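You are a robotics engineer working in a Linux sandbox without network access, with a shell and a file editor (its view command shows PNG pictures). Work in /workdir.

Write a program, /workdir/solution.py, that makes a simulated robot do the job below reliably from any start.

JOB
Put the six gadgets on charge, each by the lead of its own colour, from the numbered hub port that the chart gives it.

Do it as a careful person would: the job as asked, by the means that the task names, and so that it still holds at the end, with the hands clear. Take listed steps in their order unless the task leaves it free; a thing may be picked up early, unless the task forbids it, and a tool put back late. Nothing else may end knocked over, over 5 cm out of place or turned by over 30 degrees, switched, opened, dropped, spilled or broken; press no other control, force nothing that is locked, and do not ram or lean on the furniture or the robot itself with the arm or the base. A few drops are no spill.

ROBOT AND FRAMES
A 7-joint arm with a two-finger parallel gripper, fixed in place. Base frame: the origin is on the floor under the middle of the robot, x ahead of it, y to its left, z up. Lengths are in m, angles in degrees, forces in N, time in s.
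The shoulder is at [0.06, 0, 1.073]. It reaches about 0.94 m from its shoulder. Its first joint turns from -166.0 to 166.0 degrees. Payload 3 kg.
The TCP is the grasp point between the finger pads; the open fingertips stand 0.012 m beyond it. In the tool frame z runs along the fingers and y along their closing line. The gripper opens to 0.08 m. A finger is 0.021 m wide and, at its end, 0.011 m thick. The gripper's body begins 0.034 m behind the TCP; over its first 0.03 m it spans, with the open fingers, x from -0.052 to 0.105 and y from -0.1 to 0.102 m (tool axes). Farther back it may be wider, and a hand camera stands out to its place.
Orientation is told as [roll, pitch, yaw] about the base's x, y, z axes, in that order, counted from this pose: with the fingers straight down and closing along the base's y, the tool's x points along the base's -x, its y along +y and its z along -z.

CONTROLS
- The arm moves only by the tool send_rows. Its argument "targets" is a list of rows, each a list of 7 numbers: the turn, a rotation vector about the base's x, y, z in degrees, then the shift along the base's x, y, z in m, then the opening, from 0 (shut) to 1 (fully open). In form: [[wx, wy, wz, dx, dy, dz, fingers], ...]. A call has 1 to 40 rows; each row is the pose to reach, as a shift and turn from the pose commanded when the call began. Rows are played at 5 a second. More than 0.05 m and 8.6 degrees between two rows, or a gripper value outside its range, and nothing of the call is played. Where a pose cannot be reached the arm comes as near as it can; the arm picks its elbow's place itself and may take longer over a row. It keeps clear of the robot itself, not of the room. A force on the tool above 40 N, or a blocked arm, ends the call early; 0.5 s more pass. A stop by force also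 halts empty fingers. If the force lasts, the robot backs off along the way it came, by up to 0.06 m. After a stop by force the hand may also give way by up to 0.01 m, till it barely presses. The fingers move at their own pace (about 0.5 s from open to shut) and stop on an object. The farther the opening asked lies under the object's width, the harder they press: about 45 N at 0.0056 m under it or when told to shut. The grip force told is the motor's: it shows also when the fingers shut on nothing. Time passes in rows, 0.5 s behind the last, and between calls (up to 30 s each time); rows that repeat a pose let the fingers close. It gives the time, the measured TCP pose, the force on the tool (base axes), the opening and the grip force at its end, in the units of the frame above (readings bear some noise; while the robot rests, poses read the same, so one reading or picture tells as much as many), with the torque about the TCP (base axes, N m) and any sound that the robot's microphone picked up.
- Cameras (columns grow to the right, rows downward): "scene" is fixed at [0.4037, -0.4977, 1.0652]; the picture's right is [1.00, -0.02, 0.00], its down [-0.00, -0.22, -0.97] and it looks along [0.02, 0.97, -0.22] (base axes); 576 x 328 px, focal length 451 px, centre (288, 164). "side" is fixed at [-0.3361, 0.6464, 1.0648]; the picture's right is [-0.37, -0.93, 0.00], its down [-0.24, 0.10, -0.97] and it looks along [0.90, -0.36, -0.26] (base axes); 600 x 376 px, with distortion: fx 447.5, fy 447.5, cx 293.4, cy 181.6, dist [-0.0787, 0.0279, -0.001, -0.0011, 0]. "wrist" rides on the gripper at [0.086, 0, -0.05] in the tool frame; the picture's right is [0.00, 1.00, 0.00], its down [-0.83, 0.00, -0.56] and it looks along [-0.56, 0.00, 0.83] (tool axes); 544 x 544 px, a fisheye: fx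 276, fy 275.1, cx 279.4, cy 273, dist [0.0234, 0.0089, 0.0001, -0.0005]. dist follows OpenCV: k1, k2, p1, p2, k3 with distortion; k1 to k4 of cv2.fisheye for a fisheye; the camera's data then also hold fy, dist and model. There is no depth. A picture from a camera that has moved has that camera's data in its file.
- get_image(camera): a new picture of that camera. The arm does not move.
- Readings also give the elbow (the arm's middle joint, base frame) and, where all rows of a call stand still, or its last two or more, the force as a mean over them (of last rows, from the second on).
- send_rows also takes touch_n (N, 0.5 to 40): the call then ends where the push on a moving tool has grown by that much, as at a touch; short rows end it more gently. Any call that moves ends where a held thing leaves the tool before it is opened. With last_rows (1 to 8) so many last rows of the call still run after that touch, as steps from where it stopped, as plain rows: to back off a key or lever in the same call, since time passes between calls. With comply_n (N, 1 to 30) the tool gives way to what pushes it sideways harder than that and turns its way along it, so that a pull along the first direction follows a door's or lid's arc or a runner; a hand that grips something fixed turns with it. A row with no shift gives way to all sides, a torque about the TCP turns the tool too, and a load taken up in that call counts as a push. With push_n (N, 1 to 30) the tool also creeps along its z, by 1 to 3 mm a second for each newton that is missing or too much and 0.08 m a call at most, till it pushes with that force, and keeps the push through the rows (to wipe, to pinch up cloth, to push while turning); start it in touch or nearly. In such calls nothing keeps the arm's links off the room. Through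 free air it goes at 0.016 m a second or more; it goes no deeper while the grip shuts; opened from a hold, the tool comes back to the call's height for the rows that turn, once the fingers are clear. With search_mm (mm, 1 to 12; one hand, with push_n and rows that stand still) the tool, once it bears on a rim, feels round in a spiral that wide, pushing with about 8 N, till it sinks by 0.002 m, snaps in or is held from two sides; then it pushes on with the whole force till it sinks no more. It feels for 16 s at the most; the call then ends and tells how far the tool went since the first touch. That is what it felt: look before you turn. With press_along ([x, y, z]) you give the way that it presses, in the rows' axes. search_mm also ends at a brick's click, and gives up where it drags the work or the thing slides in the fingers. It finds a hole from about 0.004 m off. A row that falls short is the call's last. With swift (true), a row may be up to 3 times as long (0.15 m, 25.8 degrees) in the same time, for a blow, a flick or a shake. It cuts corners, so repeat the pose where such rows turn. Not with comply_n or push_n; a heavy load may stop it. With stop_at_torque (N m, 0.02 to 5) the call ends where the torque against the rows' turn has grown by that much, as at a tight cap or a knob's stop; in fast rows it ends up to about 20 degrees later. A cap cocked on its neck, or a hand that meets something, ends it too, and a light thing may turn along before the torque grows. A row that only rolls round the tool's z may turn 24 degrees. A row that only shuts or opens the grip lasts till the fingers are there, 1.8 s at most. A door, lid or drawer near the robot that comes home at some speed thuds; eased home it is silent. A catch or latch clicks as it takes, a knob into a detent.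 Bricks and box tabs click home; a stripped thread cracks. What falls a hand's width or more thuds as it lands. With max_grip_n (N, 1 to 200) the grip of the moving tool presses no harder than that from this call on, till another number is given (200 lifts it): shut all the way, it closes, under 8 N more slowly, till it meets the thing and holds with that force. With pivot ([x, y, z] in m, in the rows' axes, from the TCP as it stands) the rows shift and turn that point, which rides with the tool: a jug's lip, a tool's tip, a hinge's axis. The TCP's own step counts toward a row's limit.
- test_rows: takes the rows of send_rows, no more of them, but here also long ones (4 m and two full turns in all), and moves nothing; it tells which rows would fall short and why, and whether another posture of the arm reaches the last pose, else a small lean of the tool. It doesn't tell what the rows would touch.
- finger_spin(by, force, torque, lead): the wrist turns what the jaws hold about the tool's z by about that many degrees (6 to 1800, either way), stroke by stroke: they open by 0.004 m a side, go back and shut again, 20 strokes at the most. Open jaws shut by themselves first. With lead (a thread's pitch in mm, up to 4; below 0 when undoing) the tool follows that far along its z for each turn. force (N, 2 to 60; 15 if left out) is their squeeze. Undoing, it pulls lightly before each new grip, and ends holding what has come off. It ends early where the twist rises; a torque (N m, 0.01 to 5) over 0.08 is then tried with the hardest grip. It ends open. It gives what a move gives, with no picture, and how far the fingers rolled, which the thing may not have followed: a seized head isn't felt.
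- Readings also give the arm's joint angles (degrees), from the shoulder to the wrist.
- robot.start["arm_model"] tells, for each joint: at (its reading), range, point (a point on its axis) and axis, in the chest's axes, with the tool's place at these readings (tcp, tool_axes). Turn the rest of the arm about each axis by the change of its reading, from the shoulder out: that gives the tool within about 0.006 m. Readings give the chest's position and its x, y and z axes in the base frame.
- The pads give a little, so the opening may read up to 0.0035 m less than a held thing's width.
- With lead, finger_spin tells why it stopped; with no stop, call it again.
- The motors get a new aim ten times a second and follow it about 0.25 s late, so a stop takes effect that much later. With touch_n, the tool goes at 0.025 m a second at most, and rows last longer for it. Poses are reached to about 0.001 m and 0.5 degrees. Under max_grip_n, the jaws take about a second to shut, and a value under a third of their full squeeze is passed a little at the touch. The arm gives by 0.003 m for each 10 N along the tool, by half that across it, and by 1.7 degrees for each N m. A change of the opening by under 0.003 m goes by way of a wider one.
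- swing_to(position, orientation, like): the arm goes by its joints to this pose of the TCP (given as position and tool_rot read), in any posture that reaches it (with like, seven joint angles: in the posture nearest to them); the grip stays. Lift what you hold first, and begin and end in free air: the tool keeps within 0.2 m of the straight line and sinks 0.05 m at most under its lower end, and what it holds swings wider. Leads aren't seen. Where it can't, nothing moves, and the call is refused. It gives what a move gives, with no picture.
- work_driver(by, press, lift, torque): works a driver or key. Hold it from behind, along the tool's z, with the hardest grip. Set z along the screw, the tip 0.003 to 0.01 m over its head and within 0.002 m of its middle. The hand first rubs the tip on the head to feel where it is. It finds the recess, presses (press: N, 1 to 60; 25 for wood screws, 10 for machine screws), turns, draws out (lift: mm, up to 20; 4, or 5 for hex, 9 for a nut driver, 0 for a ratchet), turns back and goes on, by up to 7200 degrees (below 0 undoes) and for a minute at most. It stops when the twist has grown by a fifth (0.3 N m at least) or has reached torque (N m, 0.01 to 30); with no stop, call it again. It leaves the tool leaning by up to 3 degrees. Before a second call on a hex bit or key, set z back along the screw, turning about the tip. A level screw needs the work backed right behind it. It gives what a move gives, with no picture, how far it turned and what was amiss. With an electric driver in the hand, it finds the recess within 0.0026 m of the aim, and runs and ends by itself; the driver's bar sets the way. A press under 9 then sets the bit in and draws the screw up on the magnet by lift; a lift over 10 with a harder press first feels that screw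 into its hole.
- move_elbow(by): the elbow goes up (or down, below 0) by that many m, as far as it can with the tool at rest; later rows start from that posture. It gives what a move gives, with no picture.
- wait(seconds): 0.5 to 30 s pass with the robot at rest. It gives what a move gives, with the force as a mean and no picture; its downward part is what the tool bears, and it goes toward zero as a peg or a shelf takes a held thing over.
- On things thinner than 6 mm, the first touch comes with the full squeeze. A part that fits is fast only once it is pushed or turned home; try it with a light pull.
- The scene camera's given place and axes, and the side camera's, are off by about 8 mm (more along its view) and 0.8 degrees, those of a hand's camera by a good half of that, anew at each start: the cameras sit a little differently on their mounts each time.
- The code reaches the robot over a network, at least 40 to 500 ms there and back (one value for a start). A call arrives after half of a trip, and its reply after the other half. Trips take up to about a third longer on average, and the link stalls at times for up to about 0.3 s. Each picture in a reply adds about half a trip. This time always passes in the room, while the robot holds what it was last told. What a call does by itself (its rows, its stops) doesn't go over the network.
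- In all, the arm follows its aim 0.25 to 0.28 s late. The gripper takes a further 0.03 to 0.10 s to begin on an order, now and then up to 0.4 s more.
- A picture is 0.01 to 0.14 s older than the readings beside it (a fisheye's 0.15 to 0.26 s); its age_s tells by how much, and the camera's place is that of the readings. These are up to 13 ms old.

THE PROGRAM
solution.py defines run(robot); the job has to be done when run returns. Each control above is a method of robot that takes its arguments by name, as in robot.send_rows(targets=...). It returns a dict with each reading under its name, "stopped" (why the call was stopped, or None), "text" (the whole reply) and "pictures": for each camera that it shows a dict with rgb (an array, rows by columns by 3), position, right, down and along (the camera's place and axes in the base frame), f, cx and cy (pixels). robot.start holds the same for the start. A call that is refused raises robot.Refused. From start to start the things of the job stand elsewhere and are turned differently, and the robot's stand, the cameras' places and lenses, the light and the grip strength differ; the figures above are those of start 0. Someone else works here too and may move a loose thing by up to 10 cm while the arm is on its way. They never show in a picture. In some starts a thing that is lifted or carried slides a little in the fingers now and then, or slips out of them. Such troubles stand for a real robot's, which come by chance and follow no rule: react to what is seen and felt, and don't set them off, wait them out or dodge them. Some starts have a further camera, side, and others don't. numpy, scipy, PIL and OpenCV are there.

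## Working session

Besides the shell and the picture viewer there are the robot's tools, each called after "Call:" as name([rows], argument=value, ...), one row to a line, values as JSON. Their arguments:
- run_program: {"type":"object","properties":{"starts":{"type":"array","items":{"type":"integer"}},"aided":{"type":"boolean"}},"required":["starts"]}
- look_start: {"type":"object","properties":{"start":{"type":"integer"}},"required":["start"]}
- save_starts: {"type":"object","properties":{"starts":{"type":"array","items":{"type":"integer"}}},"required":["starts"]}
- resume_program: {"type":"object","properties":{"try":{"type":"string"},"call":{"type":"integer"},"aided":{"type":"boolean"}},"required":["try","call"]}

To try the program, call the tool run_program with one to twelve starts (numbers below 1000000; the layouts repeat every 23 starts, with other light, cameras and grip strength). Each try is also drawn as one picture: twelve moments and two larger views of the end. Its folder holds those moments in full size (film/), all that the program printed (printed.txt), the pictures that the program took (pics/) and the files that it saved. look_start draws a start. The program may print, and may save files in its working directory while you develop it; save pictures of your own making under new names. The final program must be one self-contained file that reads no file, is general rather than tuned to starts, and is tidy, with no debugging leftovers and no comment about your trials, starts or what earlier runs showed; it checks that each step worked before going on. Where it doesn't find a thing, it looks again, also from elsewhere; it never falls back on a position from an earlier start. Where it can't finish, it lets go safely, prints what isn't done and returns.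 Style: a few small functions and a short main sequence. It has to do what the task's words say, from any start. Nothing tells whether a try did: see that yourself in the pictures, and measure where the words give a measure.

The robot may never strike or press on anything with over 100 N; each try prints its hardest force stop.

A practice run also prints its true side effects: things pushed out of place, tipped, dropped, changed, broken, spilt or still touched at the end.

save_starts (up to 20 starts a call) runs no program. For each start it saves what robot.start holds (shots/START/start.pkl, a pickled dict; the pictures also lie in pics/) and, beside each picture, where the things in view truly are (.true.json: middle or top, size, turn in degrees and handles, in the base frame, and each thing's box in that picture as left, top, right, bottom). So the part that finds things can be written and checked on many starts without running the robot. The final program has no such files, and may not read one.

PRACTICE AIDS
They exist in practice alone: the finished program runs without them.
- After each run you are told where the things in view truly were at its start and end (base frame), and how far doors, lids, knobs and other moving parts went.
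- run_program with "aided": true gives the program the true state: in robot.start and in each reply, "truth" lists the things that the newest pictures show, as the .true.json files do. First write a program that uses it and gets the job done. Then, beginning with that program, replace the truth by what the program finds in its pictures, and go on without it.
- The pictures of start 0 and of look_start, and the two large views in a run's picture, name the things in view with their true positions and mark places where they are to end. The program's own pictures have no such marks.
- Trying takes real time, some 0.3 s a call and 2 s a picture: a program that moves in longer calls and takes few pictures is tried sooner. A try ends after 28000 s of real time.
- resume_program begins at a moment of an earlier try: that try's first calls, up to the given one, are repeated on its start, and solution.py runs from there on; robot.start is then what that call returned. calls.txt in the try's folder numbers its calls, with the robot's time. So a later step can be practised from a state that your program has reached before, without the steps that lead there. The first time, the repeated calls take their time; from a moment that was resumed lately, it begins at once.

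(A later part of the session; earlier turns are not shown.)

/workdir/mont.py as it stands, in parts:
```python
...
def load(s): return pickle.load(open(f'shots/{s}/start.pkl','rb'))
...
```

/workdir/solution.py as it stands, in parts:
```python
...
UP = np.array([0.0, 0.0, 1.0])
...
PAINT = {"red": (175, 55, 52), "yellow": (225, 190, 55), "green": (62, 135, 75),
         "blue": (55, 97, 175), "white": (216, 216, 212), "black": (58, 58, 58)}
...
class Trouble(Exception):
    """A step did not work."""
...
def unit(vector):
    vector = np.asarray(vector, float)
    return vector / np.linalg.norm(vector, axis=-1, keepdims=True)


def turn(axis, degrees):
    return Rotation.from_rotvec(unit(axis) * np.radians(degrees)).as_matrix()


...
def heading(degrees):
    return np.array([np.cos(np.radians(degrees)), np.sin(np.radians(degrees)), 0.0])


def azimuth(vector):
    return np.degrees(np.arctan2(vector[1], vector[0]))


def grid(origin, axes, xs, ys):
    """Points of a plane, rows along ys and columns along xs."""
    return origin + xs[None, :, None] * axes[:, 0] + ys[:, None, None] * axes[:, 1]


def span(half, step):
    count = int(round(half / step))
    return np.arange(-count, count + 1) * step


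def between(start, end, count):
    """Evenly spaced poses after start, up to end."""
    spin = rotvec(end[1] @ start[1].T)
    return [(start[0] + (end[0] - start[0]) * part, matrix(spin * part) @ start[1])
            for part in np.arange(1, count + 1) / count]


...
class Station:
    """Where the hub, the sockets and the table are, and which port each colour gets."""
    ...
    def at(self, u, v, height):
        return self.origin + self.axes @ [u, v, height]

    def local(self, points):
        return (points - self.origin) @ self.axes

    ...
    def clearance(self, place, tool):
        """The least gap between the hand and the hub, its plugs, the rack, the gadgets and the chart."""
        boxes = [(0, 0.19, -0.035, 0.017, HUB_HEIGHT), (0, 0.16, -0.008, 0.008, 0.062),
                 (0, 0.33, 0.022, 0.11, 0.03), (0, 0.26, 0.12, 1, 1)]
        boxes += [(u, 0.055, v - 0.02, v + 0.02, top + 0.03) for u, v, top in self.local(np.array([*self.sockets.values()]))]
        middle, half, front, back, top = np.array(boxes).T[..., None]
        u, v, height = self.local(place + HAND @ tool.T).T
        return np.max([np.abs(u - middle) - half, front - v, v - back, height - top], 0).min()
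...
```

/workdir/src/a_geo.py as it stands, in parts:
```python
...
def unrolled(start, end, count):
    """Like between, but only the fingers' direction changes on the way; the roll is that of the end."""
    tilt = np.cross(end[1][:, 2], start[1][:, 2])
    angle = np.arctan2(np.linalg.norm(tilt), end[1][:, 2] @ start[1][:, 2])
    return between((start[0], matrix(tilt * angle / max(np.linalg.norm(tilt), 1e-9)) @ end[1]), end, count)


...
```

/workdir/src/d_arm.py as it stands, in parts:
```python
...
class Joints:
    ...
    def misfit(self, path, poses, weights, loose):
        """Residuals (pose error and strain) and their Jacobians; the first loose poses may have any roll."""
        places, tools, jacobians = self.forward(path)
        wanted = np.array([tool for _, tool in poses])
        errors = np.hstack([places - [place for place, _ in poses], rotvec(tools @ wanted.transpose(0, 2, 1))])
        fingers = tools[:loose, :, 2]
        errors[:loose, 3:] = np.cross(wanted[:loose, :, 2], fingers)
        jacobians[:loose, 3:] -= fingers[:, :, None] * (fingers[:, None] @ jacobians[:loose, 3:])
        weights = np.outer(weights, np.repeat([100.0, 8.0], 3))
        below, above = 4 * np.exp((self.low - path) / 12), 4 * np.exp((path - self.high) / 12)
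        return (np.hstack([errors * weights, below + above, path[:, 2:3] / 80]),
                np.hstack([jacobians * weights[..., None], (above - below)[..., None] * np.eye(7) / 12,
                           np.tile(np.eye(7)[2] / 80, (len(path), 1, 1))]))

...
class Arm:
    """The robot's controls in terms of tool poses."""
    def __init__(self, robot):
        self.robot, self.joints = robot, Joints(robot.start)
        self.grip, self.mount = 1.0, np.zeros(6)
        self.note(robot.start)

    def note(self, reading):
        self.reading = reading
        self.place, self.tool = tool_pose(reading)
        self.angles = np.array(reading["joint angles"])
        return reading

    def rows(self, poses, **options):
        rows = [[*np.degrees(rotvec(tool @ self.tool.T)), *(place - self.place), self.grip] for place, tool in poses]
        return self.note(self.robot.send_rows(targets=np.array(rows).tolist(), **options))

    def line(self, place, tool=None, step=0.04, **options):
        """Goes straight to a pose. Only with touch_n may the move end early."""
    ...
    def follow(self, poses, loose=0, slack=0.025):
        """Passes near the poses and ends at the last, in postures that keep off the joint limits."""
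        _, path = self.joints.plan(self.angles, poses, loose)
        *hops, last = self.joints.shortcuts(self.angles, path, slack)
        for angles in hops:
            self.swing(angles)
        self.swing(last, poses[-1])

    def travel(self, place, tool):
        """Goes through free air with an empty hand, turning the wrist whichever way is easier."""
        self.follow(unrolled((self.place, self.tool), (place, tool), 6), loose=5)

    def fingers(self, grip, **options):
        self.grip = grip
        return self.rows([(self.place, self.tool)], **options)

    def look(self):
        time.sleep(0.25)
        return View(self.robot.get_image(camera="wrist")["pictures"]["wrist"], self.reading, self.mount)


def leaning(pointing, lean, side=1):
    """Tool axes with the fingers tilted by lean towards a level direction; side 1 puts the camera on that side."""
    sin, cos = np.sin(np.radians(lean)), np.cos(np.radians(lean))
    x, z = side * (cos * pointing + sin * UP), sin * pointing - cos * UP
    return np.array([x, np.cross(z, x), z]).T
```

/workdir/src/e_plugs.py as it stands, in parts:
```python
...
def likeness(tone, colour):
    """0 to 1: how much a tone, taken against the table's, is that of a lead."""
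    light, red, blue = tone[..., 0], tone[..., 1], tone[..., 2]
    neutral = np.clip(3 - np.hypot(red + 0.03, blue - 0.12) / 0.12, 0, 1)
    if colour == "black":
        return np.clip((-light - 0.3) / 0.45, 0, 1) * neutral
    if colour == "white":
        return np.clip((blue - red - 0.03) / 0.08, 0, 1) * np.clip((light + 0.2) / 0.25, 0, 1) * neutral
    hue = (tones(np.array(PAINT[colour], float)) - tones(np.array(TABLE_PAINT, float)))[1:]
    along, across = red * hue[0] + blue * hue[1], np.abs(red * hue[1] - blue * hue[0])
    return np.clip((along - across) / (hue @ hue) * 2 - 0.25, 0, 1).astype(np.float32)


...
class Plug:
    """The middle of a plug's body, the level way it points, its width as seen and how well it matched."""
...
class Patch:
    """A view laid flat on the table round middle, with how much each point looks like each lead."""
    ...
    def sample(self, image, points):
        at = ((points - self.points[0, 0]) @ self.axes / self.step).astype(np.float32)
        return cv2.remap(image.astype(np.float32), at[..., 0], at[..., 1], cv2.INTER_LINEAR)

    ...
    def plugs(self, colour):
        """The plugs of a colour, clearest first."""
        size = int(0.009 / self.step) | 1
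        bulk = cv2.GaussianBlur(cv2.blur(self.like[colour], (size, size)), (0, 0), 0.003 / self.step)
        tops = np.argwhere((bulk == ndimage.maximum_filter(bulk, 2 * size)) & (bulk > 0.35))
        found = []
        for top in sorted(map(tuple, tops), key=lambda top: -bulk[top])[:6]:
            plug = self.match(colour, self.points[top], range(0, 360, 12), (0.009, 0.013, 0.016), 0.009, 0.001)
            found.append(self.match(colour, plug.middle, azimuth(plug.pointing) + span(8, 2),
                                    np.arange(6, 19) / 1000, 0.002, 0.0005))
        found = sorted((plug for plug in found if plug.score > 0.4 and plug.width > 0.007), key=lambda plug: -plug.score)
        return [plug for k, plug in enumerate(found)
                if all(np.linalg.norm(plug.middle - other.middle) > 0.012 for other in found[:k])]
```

View /workdir/v/a.png

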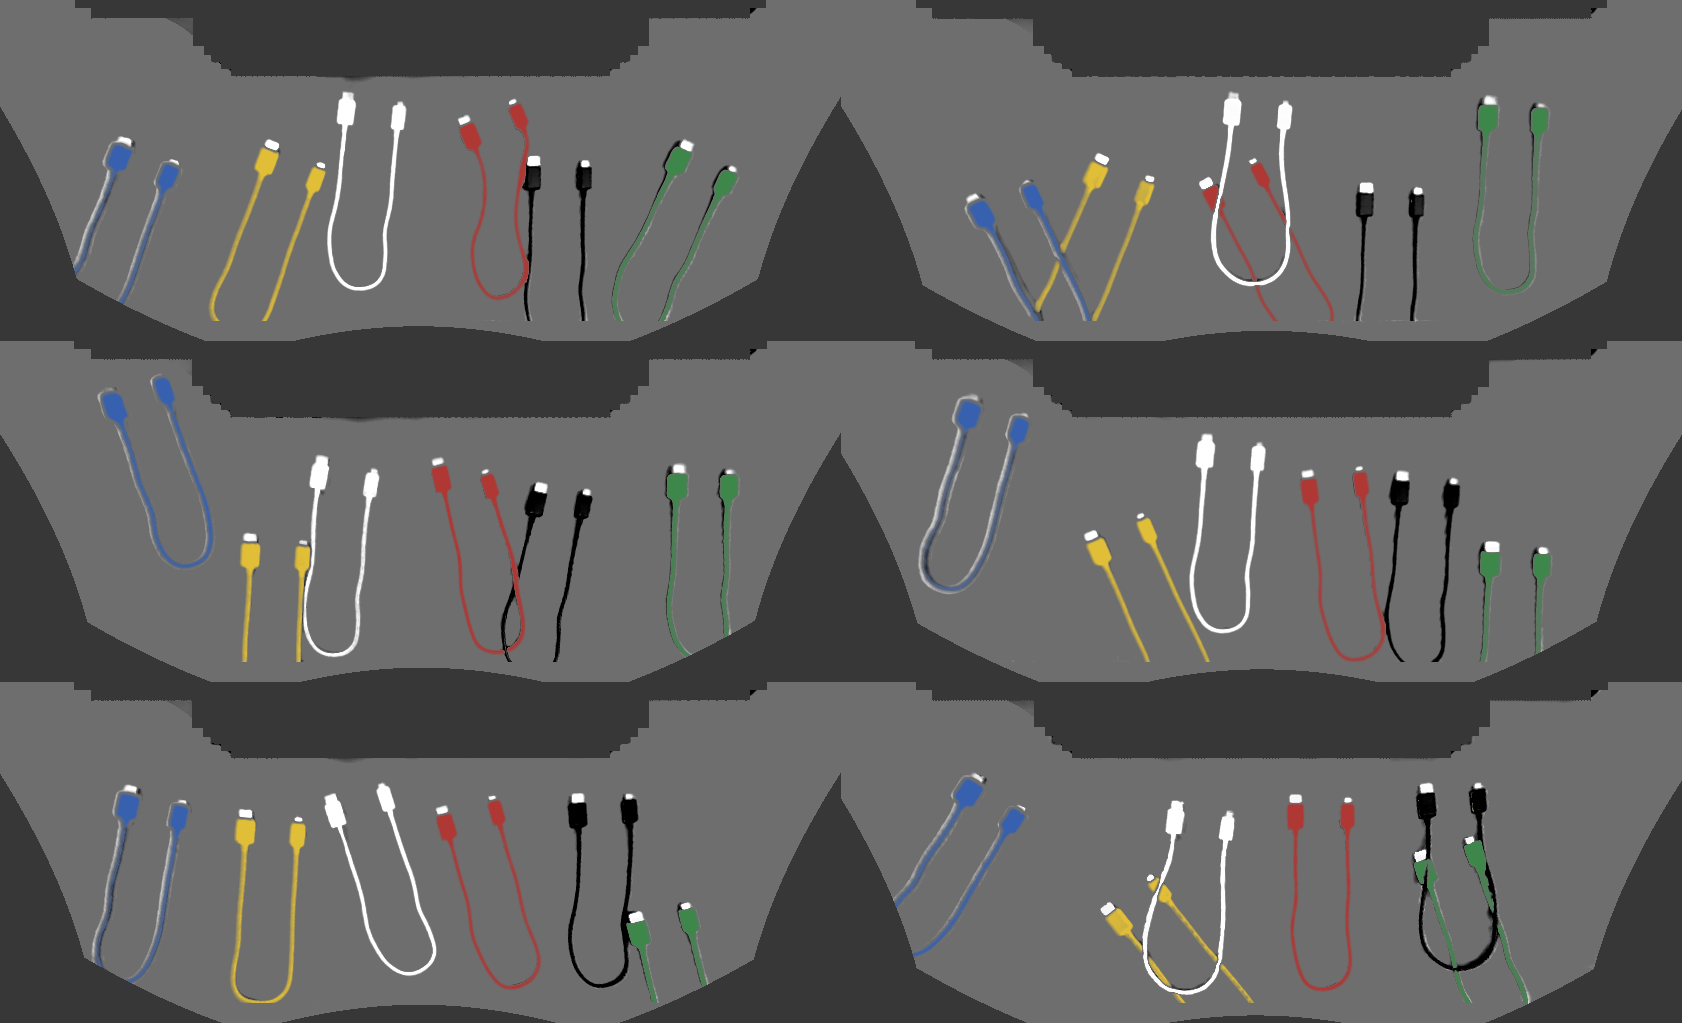

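```bash
cd /workdir && python3 - <<'E'
def sub(f,a,b,n=1):
    s=open(f).read(); assert a in s,(f,a); open(f,'w').write(s.replace(a,b) if n==0 else s.replace(a,b,n))
sub('src/e_plugs.py','''        return np.clip((blue - red - 0.03) / 0.08, 0, 1) * np.clip((light + 0.2) / 0.25, 0, 1) * neutral
''','''        cool = blue - red + 0.3 * np.clip(light - 0.15, 0, 1)
        return np.clip((cool - 0.03) / 0.08, 0, 1) * np.clip((light + 0.2) / 0.25, 0, 1) * neutral
''')
sub('src/e_plugs.py','plug.width > 0.007','plug.width > 0.0065')
s=open('src/e_plugs.py').read()
s+='''
    def clutter(self, colour, middle, pointing):
        """0 to 1: how much of other leads lies under and beside a plug at this place."""
        along, across = span(0.04, 0.002) - 0.015, span(0.022, 0.002)
        points = grid(middle, np.array([pointing, np.cross(UP, pointing)]).T, along, across)
        others = np.max([self.sample(like, points) for name, like in self.like.items() if name != colour], 0)
        weights = np.outer(np.exp(-(across / 0.016) ** 2), np.exp(-((along + 0.005) / 0.035) ** 2))
        return min(1.0, 6 * np.sum(np.clip(2 * others - 0.6, 0, 1) * weights) / weights.sum())

    def burdens(self):
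        """For each colour, how clearly other leads lie across its lead."""
        crossing = np.zeros((6, 6))
        for row, like in enumerate(self.like.values()):
            bridged = 0
            for gap in (half * heading(bearing) / self.step for half in (0.006, 0.01) for bearing in range(0, 180, 15)):
                ends = [np.roll(like, np.round(k * gap[:2]).astype(int), (0, 1)) for k in (-1.5, -1, 1, 1.5)]
                bridged = np.maximum(bridged, np.min(ends, 0))
            crossing[row] = [np.clip(np.minimum(bridged, other) - 2 * like - 0.3, 0, 1).sum() for other in self.like.values()]
        return dict(zip(self.like, np.clip(crossing - crossing.T - 1, 0, 3).sum(1)))
'''
open('src/e_plugs.py','w').write(s)
E
cat > src/f_job.py <<'E'


# ---------------------------------------------------------------- handling a plug

LEAN = 45
HUB_PLUG = {"width": 0.016, "flat": (0.0140, 0.0156), "reach": 0.0265, "shell": 0.009}
GADGET_PLUG = {"width": 0.013, "flat": (0.0108, 0.0123), "reach": 0.0245, "shell": 0.007}


def overview(arm, station, u=0.0, v=-0.11, height=0.25):
    arm.travel(station.at(u, v, height), leaning(station.away, 0, -1))
    tag('ov')  #D
    return Patch(arm.look(), station, station.at(0, -0.13, 0), (0.46, 0.17), 0.001)


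def grasp_pose(arm, station, plug, lean):
    """(place, tool, skew) of the easiest grasp across a plug's body, or None."""
    best, found = 99, None
    for skew in (0, 6, -6, 12, -12, 18, -18):
        if best < abs(skew) / 3 + 1.5:
            break
        pointing = turn(UP, skew) @ plug.pointing
        for side in (1,) if lean else (1, -1):
            tool = leaning(pointing, lean, side)
            place = plug.middle - 0.0072 * np.sin(np.radians(lean)) * pointing
            place[2] = station.origin[2] + (0.0157 if lean else 0.012)
            postures = arm.joints.postures((place, tool)) if station.clearance(place, tool) > 0.004 else []
            cost = postures[0][0] + abs(skew) / 3 + 0.3 * (tool[:, 0] @ station.away > 0) if postures else 99
            if cost < best:
                best, found = cost, (place, tool, skew)
    return found


def hover(arm, station, colour, plug, lean):
    """Goes over a plug and looks closely until it lies under the fingers; gives the grasp."""
    for attempt in range(4):
        grasp = grasp_pose(arm, station, plug, lean)
        if not grasp:
            raise Trouble("the plug cannot be grasped as it lies")
        place, tool, _ = grasp
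        if attempt and np.linalg.norm(place + 0.045 * UP - arm.place) < 0.015 and arm.tool[:, 1] @ tool[:, 1] > 0.94:
            return grasp
        arm.travel(place + 0.13 * UP, tool)
        arm.fingers(0.5)
        arm.follow(between((arm.place, arm.tool), (place + 0.045 * UP, tool), 2))
        tag('pre')  #D
        near = Patch(arm.look(), station, plug.middle, (0.06, 0.06), 0.0005).plugs(colour)
        near = [other for other in near if np.linalg.norm(other.middle - plug.middle) < 0.025]
        if not near:
            raise Trouble("the plug is not where it was seen")
        log('   hover', pstr(station, near[0]), 'shift', ((near[0].middle - plug.middle) @ station.axes * 1000).round())  #D
        plug = near[0]
    raise Trouble("the plug does not keep still")


def take(arm, station, colour, plug, kind, lean):
    """Grips a plug; gives the way that it points in the tool's axes and how far the TCP is above it."""
    place, tool, skew = hover(arm, station, colour, plug, lean)
    arm.grip = (kind["width"] + 0.008 + 0.025 * abs(np.sin(np.radians(skew)))) / 0.08
    arm.line(place + 0.010 * UP, tool, step=0.012)
    arm.line(place + 0.001 * UP, tool, step=0.0012, touch_n=2)
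    arm.fingers(0)
    log('   took lean', lean, 'skew', skew, 'above', round((arm.place[2] - place[2]) * 1000, 1), 'w', arm.reading['grip_width'])  #D
    if not arm.holds():
        raise Trouble("the fingers shut on nothing")
    level = unit(tool[:, 0] * [1, 1, 0])
    arm.held = tool.T @ level * np.sign(level @ plug.pointing), arm.place[2] - station.origin[2] - 0.004
    arm.line(arm.place + 0.03 * UP, step=0.015)


def clear_spot(arm, station, colour, table, anchor, tied, avoid):
    """A place and direction, seen from the cable's anchor, where a plug can be picked up for plugging."""
    spots, here = [], station.local(arm.place)
    for v in [station.front + 0.045] + ([] if tied else [-0.2, -0.16, -0.12]):
        for u in span(0.33, 0.005):
            middle = station.at(u, v, 0.004)
            offset = (middle - anchor) * [1, 1, 0]
            if tied and np.linalg.norm(offset) > 0.31:
                continue
            effort = (offset @ station.right / 0.2) ** 2 if tied else np.hypot(u - here[0], v - here[1]) / 0.15
            tried = sum(np.exp(-np.sum((middle - other) ** 2) / 0.04 ** 2) for other in avoid)
            spots.append((0.5 * effort + tried + table.clutter(colour, middle, unit(offset)), Plug(middle, unit(offset), 0, 0)))
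    for cost, spot in sorted(spots, key=lambda entry: entry[0])[:40]:
        if grasp_pose(arm, station, spot, LEAN):
            log('   spot', pstr(station, spot), 'cost', round(cost, 2))  #D
            return spot
    raise Trouble("there is no room to lay the plug")


def lay_down(arm, station, spot, tied):
    """Lays the held plug at the spot; a cable that is tied to the hub is drawn straight first."""
    (way, height), here = arm.held, station.local(arm.place)
    tool = leaning(spot.pointing, np.degrees(np.arcsin(way[2])), np.sign(way[0]))
    place, poses = spot.middle + height * UP, [(arm.place, arm.tool)]
    if here[1] > -0.05:
        poses += between(poses[-1], (station.at(here[0], -0.12, here[2] + 0.02), leaning(station.away, 0, -1)), 4)
    arm.follow(poses[1:] + between(poses[-1], (place + 0.05 * UP, tool), 4))
    if tied is not None:
        slack = 0.345 - np.linalg.norm((place - tied)[:2])
        arm.line(arm.place + slack * spot.pointing, step=0.004, touch_n=1.5)
    arm.line(place + 0.015 * UP, tool, step=0.02)
    arm.line(place + 0.0005 * UP, tool, step=0.002, touch_n=2)
    arm.release()
    arm.line(arm.place + 0.12 * UP)


def carry_to_port(arm, station, port):
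    """Lifts the lead clear of the table and lays it down in front of the port."""
    here, u, tool = station.local(arm.place), station.local(port)[0], leaning(station.away, LEAN, -1)
    high = station.at(here[0], -0.16, 0.34), arm.tool
    poses = between((arm.place, arm.tool), high, 4) + unrolled(high, (station.at(u, -0.19, 0.34), tool), 6)
    poses += [(station.at(u, v, height), tool) for v, height in
              [(-0.21, 0.29), (-0.2, 0.24), (-0.14, 0.19), (-0.07, 0.14), (-0.0125, 0.1)]]
    arm.follow(poses, loose=slice(3, 10))


def carry_to_socket(arm, station, socket):
    here, goal = station.local(arm.place), station.local(socket) + [0, -arm.held[1], 0.05]
    midway = station.at((here[0] + goal[0]) / 2, -0.10, goal[2] + 0.01), leaning(station.away, 0, -1)
    arm.follow(between((arm.place, arm.tool), midway, 4)
               + between(midway, (station.at(*goal), leaning(station.away, LEAN, -1)), 5))


def plug_in(arm, station, hole, kind):
    """Feels the held plug into the hole and pushes until it snaps home."""
    tool, down = leaning(station.away, LEAN, -1), [0, 0, -1]
    rim = hole - arm.held[1] * station.away + kind["reach"] * UP
    arm.sounds.clear()
    for aside in (0, -0.004, 0.004):
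        arm.line(rim + aside * station.away + 0.007 * UP, tool, step=0.015)
        tag('above'); arm.look(); log('   above', truth(arm, station, hole))  #D
        arm.line(arm.place - 0.02 * UP, step=0.002, touch_n=4)
        log('   touch', ((arm.place - rim) @ station.axes * 1000).round(1), arm.sounds); t0 = arm.reading['time']  #D
        if "snap" not in arm.sounds:
            arm.rows([(arm.place, arm.tool)] * 3, push_n=13, search_mm=4, press_along=down)
        log('   search', ((arm.place - rim) @ station.axes * 1000).round(1), arm.sounds, round(arm.reading['time'] - t0), 's', arm.reading['ft_force'], arm.reading['grip_width'], truth(arm, station, hole))  #D
        if "snap" not in arm.sounds and arm.place[2] < rim[2] - 0.004:
            sway = [(arm.place + 0.0025 * k * station.away, arm.tool) for k in (0, 0.5, 1, 1, 0.5, 0, -0.5, -1, -1, -0.5, 0, 0)]
            arm.rows(sway, push_n=20, press_along=down)
            log('   sway', ((arm.place - rim) @ station.axes * 1000).round(1), arm.sounds, arm.reading['ft_force'], arm.reading['grip_width'], truth(arm, station, hole))  #D
        if "snap" in arm.sounds:
            arm.release()
            arm.line(arm.place - 0.05 * arm.tool[:, 2] + 0.02 * UP, step=0.02)
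            return
        arm.line(arm.place + 0.012 * UP, step=0.006)
    raise Trouble("the plug does not snap home")


def step_back(arm, station):
    """Takes the hand back over the open table."""
    u, v, height = station.local(arm.place)
    arm.follow(between((arm.place, arm.tool), (station.at(u, min(v, -0.12), max(0.2, height)), arm.tool), 3))


# ---------------------------------------------------------------- one lead

def find_plug(arm, station, colour, kind):
    """The lead's loose plug of this kind and the table round it; looks from several places."""
    u = station.local(station.ports[station.chart[colour]])[0] if kind is GADGET_PLUG else 0
    for place in [(u, -0.11, 0.25), (-0.2, -0.15, 0.22), (0.2, -0.15, 0.22), (0, -0.17, 0.18)]:
        table = overview(arm, station, *place)
        plugs = table.plugs(colour)
        log('  see', [pstr(station, plug) for plug in plugs])  #D
        if kind is HUB_PLUG:
            plugs = sorted(plugs[:2], key=lambda plug: -plug.width)
            plugs = plugs if len(plugs) == 2 else [plug for plug in plugs if plug.width > 0.0135]
        if plugs:
            return plugs[0], table
    raise Trouble("the plug is nowhere to be seen")


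def connect(arm, station, colour, kind):
    """Plugs in one end of a lead; a plug that lies awkwardly is first laid elsewhere."""
    port, avoid = station.ports[station.chart[colour]], []
    tied = port if kind is GADGET_PLUG else None
    for _ in range(10):
        plug, table = find_plug(arm, station, colour, kind)
        try:
            lean = LEAN if grasp_pose(arm, station, plug, LEAN) and (avoid or tied is None) else 0
            take(arm, station, colour, plug, kind, lean)
            if lean and kind["flat"][0] < arm.reading["grip_width"] < kind["flat"][1]:
                if tied is None:
                    carry_to_port(arm, station, port)
                else:
                    carry_to_socket(arm, station, station.sockets[colour])
                plug_in(arm, station, port if tied is None else station.sockets[colour], kind)
                step_back(arm, station)
                return
        except Trouble as trouble:
            print(f"{colour} lead: {trouble}")
        if arm.holds():
            anchor = port if tied is not None else arm.place - 0.25 * unit(arm.tool @ arm.held[0] * [1, 1, 0] - 0.01 * station.away)
            spot = clear_spot(arm, station, colour, table, anchor, tied is not None, avoid)
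            avoid.append(spot.middle)
            lay_down(arm, station, spot, tied)
        else:
            arm.release()
            arm.line(arm.place + 0.05 * UP)
            step_back(arm, station)
    raise Trouble("no grip on the plug was good enough")


def next_lead(arm, station, left):
    """The lead that lies freest; among equals, the one with the shorter way from port to gadget."""
    burdens = overview(arm, station).burdens()
    log('burdens', {k: round(float(x), 1) for k, x in burdens.items() if x})  #D
    return min(left, key=lambda colour: burdens[colour] + 5 * abs(
        (station.sockets[colour] - station.ports[station.chart[colour]]) @ station.right))


def run(robot):
    arm = Arm(robot)
    station = Station(arm)
    keep(arm, station)  #D
    left = list(PAINT)
    while left:
        colour = next_lead(arm, station, left)
        left.remove(colour)
        try:
            for kind in (HUB_PLUG, GADGET_PLUG):
                log('==', colour, 'hub' if kind is HUB_PLUG else 'gadget')  #D
                connect(arm, station, colour, kind)
                tag('in'); arm.robot.get_image(camera='scene')  #D
        except Trouble as trouble:
            print(f"Not done: the {colour} lead ({trouble})")
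    arm.travel(station.at(0, -0.15, 0.32), leaning(station.away, 20))
    tag('end'); arm.look()  #D
E
python3 - <<'E'
def sub(f,a,b,n=1):
    s=open(f).read(); assert a in s,(f,a); open(f,'w').write(s.replace(a,b) if n==0 else s.replace(a,b,n))
f='/workdir/src/d_arm.py'
sub(f,'loose=0','loose=slice(0)',0); sub(f,'[:loose,','[loose,',0); sub(f,'loose=5','loose=slice(5)')
sub(f,'the first loose poses may have any roll','the loose poses may have any roll')
sub(f,'''        self.grip, self.mount = 1.0, np.zeros(6)
''','''        self.grip, self.mount = 1.0, np.zeros(6)
        self.held, self.sounds = None, []
''')
sub(f,'''        self.angles = np.array(reading["joint angles"])
''','''        self.angles = np.array(reading["joint angles"])
        self.sounds += (reading.get("heard") or "").replace(",", " ").split()
''')
sub(f,'''    def look(self):''','''    def holds(self):
        return self.grip == 0 and self.reading["grip_width"] > 0.006

    def release(self):
        self.fingers(0.33)

    def look(self):''')
E
cat > devtools.py <<'E'


import pickle as _pk, os as _os, builtins as _b
np.set_printoptions(suppress=True,linewidth=200,precision=4)
_S={}
class Spy:
    """wraps the robot: keeps every picture with its reading"""
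    def __init__(s,robot):
        s._r=robot; s.start=robot.start; s.Refused=robot.Refused; s.last=robot.start; s.n=0; s.calls=0; s.tag=''; s.truth=robot.start.get('truth'); _S['spy']=s
    def __getattr__(s,name):
        f=getattr(s._r,name)
        def call(**kw):
            s.calls+=1
            try: r=f(**kw)
            except s.Refused as e: log('    REFUSED',name,str(e)[:40],np.round(s.last['joint angles']),np.round(kw.get('like',[]))); raise
            st=r.get('stopped') or ''
            if st and 'as much as was asked' not in st and 'sank' not in st: log('    STOP',name,st[:130],r.get('position'),r.get('ft_force'))
            if r.get('heard') and r['heard']!='snap': log('    HEARD',r['heard'])
            if name=='swing_to' and np.abs(np.array(r['joint angles'])-kw['like']).max()>12: log('    UNLIKE',np.round(r['joint angles']),np.round(kw['like']))
            if r.get('truth'): s.truth=r['truth']
            if name=='get_image':
                c=dict(r['pictures'][kw['camera']]); c['read']={k:v for k,v in r.items() if k!='pictures'}
                c['last']={k:v for k,v in s.last.items() if k not in('pictures','arm_model')}; c['call']=s.calls
                _pk.dump(c,open(f'{s.calls:03d}{s.tag}.pkl','wb')); s.n+=1; s.tag=''
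            elif 'position' in r: s.last=r
            return r
        return call
def tag(t): _S['spy'].tag='_'+t
def log(*a,**k):
    with open('log.txt','a') as f: _b.print(f"{_S['spy'].calls:3d}",*a,file=f,**k)
def print(*a): log('!!',*a)
def pstr(W,p): return f"({W.local(p.middle)[0]*1000:.0f},{W.local(p.middle)[1]*1000:.0f}) d{(azimuth(p.pointing@W.axes)+90)%360-180:.0f} w{p.width*1000:.0f} s{p.score:.2f}"
def truth(arm,W,near):
    T=[t for t in arm.robot.truth or [] if 'plug' in t['name'] and np.linalg.norm(np.array(t['centre'])-near)<.045]
    if not T: return ''
    t=min(T,key=lambda t:np.linalg.norm(np.array(t['centre'])-near)); c=(np.array(t['centre'])-near)@W.axes*1000
    return f"| {c.round()} yaw {(t['yaw']-azimuth(W.axes[:,0])+90)%180-90:.0f} tilt {t['tilt']}"
def keep(arm,W):
    _pk.dump((W.__dict__,arm.mount),open('station.pk','wb')); log('dz',round((.74-W.origin[2])*1000,1),'front',round(W.front,3),W.chart)
try: START=int(_os.getcwd().split('start')[-1])
except Exception: START=-1
def load_station(arm,path):
    d,m=_pk.load(open('/workdir/runs/'+path+'/station.pk','rb')); W=Station.__new__(Station); W.__dict__.update(d); arm.mount[:]=m; return W
_run=run
def run(robot):
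    try: globals().get('experiment',_run)(Spy(robot))
    except Exception:
        import traceback; log(traceback.format_exc()[-900:])
    log('END t',_S['spy'].last['time'])
E
cat > mk.sh <<'E'
#!/bin/bash
# ./mk.sh [experiment.py] -> development build; ./mk.sh final -> clean build
if [ "$1" = final ]; then cat src/[a-y]_*.py | grep -v '#D$' > solution.py; else cat src/[a-y]_*.py devtools.py $1 > solution.py; fi
python3 -m py_compile solution.py
E
for f in b_view c_station d_arm e_plugs; do head -c 200 src/$f.py | head -3; tail -c 60 src/$f.py; done; ./mk.sh; python3 -m pyflakes solution.py 2>&1 | head
```

```text
# ---------------------------------------------------------------- pictures

class View:
* middle + after, -1e-9)
    return at, score[tuple(top)]


# ---------------------------------------------------------------- hub, gadgets and chart

def facing(away):
iddle) - half, front - v, v - back, height - top], 0).min()
# ---------------------------------------------------------------- the arm

class Joints:
 - cos * UP
    return np.array([x, np.cross(z, x), z]).T


# ---------------------------------------------------------------- leads and plugs

def likeness(tone, colour):
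elf.like, np.clip(crossing - crossing.T - 1, 0, 3).sum(1)))
python3.13: No module named pyflakes
```

Call:
run_program(starts=[0,3,6,21], aided=true)

```text
start 0: the program ran to its end; ended at 1575 s after 789 calls; force stops 0; side effects: none; picture: runs/015_start0/film.png
truly, at the start (base frame, m): charging lead middle [0.45, 0.244, 0.742]; hub plug middle [0.492, 0.332, 0.744], turned -23.0 degrees; gadget plug middle [0.54, 0.311, 0.744], turned -23.0 degrees; charging lead middle [0.146, 0.497, 0.742]; hub plug middle [0.232, 0.563, 0.744], turned -67.0 degrees; gadget plug middle [0.252, 0.515, 0.744], turned -67.0 degrees; charging lead middle [0.534, 0.105, 0.742]; hub plug middle [0.624, 0.165, 0.744], turned -70.0 degrees; gadget plug middle [0.641, 0.116, 0.744], turned -70.0 degrees; charging lead middle [0.248, 0.389, 0.742]; hub plug middle [0.333, 0.456, 0.744], turned -66.0 degrees; gadget plug middle [0.354, 0.408, 0.744], turned -66.0 degrees; charging lead middle [0.357, 0.349, 0.742]; hub plug middle [0.423, 0.435, 0.744], turned -52.0 degrees; gadget plug middle [0.455, 0.394, 0.744], turned -52.0 degrees; charging lead middle [0.451, 0.166, 0.742]
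truly, at the end (base frame, m): charging lead middle [0.397, 0.567, 0.849]; hub plug middle [0.458, 0.495, 0.779], turned 135.0 degrees; gadget plug middle [0.383, 0.662, 0.858], turned -44.0 degrees; charging lead middle [0.44, 0.62, 0.874]; hub plug middle [0.417, 0.537, 0.778], turned 135.0 degrees; gadget plug middle [0.456, 0.587, 0.903], turned 136.0 degrees; charging lead middle [0.596, 0.363, 0.787]; hub plug middle [0.545, 0.409, 0.779], turned 135.0 degrees; gadget plug middle [0.506, 0.319, 0.747], turned 118.0 degrees; charging lead middle [0.527, 0.427, 0.828]; hub plug middle [0.502, 0.452, 0.779], turned 135.0 degrees; gadget plug middle [0.605, 0.442, 0.858], turned 137.0 degrees; charging lead middle [0.378, 0.316, 0.745]; hub plug middle [0.306, 0.307, 0.749], turned 28.0 degrees; gadget plug middle [0.452, 0.24, 0.744], turned -125.0 degrees; charging lead middle [0.608, 0.29, 0.777]

start 3: the program ran to its end; ended at 1258 s after 710 calls; force stops 0; side effects: none; picture: runs/015_start3/film.png
truly, at the start (base frame, m): charging lead middle [0.478, 0.214, 0.742]; hub plug middle [0.485, 0.322, 0.744], turned -18.0 degrees; gadget plug middle [0.535, 0.305, 0.744], turned -18.0 degrees; charging lead middle [0.3, 0.363, 0.745]; hub plug middle [0.311, 0.474, 0.744], turned -16.0 degrees; gadget plug middle [0.359, 0.45, 0.744], turned -20.0 degrees; charging lead middle [0.677, 0.095, 0.742]; hub plug middle [0.738, 0.184, 0.744], turned -48.0 degrees; gadget plug middle [0.772, 0.145, 0.744], turned -48.0 degrees; charging lead middle [0.335, 0.356, 0.743]; hub plug middle [0.421, 0.42, 0.744], turned -70.0 degrees; gadget plug middle [0.442, 0.372, 0.744], turned -66.0 degrees; charging lead middle [0.5, 0.279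, 0.746]; hub plug middle [0.561, 0.368, 0.744], turned -51.0 degrees; gadget plug middle [0.593, 0.327, 0.744], turned -51.0 degrees; charging lead middle [0.532, 0.118, 0.742]
truly, at the end (base frame, m): charging lead middle [0.525, 0.514, 0.883]; hub plug middle [0.566, 0.459, 0.779], turned 135.0 degrees; gadget plug middle [0.49, 0.627, 0.858], turned -44.0 degrees; charging lead middle [0.532, 0.394, 0.762]; hub plug middle [0.524, 0.501, 0.779], turned 134.0 degrees; gadget plug middle [0.598, 0.248, 0.744], turned -154.0 degrees; charging lead middle [0.643, 0.307, 0.763]; hub plug middle [0.651, 0.374, 0.778], turned 133.0 degrees; gadget plug middle [0.526, 0.272, 0.745], turned 113.0 degrees; charging lead middle [0.587, 0.422, 0.795]; hub plug middle [0.608, 0.417, 0.778], turned 135.0 degrees; gadget plug middle [0.485, 0.331, 0.747], turned 56.0 degrees; charging lead middle [0.488, 0.312, 0.748]; hub plug middle [0.564, 0.247, 0.751], turned -63.0 degrees; gadget plug middle [0.492, 0.244, 0.745], turned -25.0 degrees; charging lead middle [0.721, 0.162, 0.752]

start 6: the program ran to its end; ended at 1598 s after 830 calls; force stops 0; side effects: none; picture: runs/015_start6/film.png
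truly, at the start (base frame, m): charging lead middle [0.465, 0.35, 0.743]; hub plug middle [0.507, 0.458, 0.744], turned -32.0 degrees; gadget plug middle [0.535, 0.417, 0.744], turned -28.0 degrees; charging lead middle [0.302, 0.634, 0.742]; hub plug middle [0.327, 0.74, 0.744], turned -27.0 degrees; gadget plug middle [0.373, 0.715, 0.744], turned -27.0 degrees; charging lead middle [0.611, 0.194, 0.742]; hub plug middle [0.669, 0.286, 0.744], turned -46.0 degrees; gadget plug middle [0.704, 0.248, 0.744], turned -46.0 degrees; charging lead middle [0.258, 0.449, 0.742]; hub plug middle [0.319, 0.538, 0.744], turned -48.0 degrees; gadget plug middle [0.353, 0.498, 0.744], turned -48.0 degrees; charging lead middle [0.356, 0.457, 0.742]; hub plug middle [0.424, 0.544, 0.744], turned -55.0 degrees; gadget plug middle [0.453, 0.501, 0.744], turned -55.0 degrees; charging lead middle [0.485, 0.296, 0.743]
truly, at the end (base frame, m): charging lead middle [0.416, 0.523, 0.768]; hub plug middle [0.494, 0.601, 0.778], turned 135.0 degrees; gadget plug middle [0.383, 0.374, 0.747], turned -45.0 degrees; charging lead middle [0.467, 0.726, 0.869]; hub plug middle [0.452, 0.643, 0.778], turned 134.0 degrees; gadget plug middle [0.493, 0.695, 0.901], turned 135.0 degrees; charging lead middle [0.572, 0.555, 0.814]; hub plug middle [0.58, 0.516, 0.778], turned 135.0 degrees; gadget plug middle [0.567, 0.621, 0.838], turned 134.0 degrees; charging lead middle [0.566, 0.591, 0.88]; hub plug middle [0.537, 0.558, 0.778], turned 135.0 degrees; gadget plug middle [0.641, 0.546, 0.856], turned 134.0 degrees; charging lead middle [0.591, 0.339, 0.745]; hub plug middle [0.64, 0.266, 0.748], turned -131.0 degrees; gadget plug middle [0.429, 0.325, 0.744], turned 100.0 degrees;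 charging lead middle [0.671, 0.45, 0.857]

start 21: the program ran to its end; ended at 944 s after 561 calls; force stops 0; side effects: none; picture: runs/015_start21/film.png
truly, at the start (base frame, m): charging lead middle [0.547, 0.274, 0.742]; hub plug middle [0.576, 0.378, 0.744], turned -29.0 degrees; gadget plug middle [0.621, 0.352, 0.744], turned -29.0 degrees; charging lead middle [0.293, 0.537, 0.742]; hub plug middle [0.368, 0.616, 0.744], turned -57.0 degrees; gadget plug middle [0.395, 0.572, 0.744], turned -57.0 degrees; charging lead middle [0.605, 0.064, 0.74]; hub plug middle [0.636, 0.167, 0.744], turned -31.0 degrees; gadget plug middle [0.681, 0.14, 0.744], turned -31.0 degrees; charging lead middle [0.37, 0.428, 0.742]; hub plug middle [0.432, 0.516, 0.744], turned -49.0 degrees; gadget plug middle [0.466, 0.476, 0.744], turned -49.0 degrees; charging lead middle [0.481, 0.359, 0.742]; hub plug middle [0.507, 0.464, 0.744], turned -28.0 degrees; gadget plug middle [0.552, 0.439, 0.744], turned -28.0 degrees; charging lead middle [0.623, 0.202, 0.742]
truly, at the end (base frame, m): charging lead middle [0.547, 0.266, 0.742]; hub plug middle [0.571, 0.364, 0.744], turned -38.0 degrees; gadget plug middle [0.621, 0.352, 0.744], turned -28.0 degrees; charging lead middle [0.457, 0.616, 0.772]; hub plug middle [0.524, 0.573, 0.778], turned 135.0 degrees; gadget plug middle [0.383, 0.503, 0.744], turned 153.0 degrees; charging lead middle [0.696, 0.392, 0.787]; hub plug middle [0.65, 0.445, 0.781], turned 134.0 degrees; gadget plug middle [0.626, 0.307, 0.747], turned 144.0 degrees; charging lead middle [0.623, 0.51, 0.874]; hub plug middle [0.608, 0.488, 0.778], turned 136.0 degrees; gadget plug middle [0.712, 0.476, 0.856], turned 136.0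 degrees; charging lead middle [0.569, 0.401, 0.75]; hub plug middle [0.594, 0.362, 0.749], turned -83.0 degrees; gadget plug middle [0.537, 0.294, 0.744], turned -23.0 degrees; charging lead middle [0.527, 0.214, 0.743]
```

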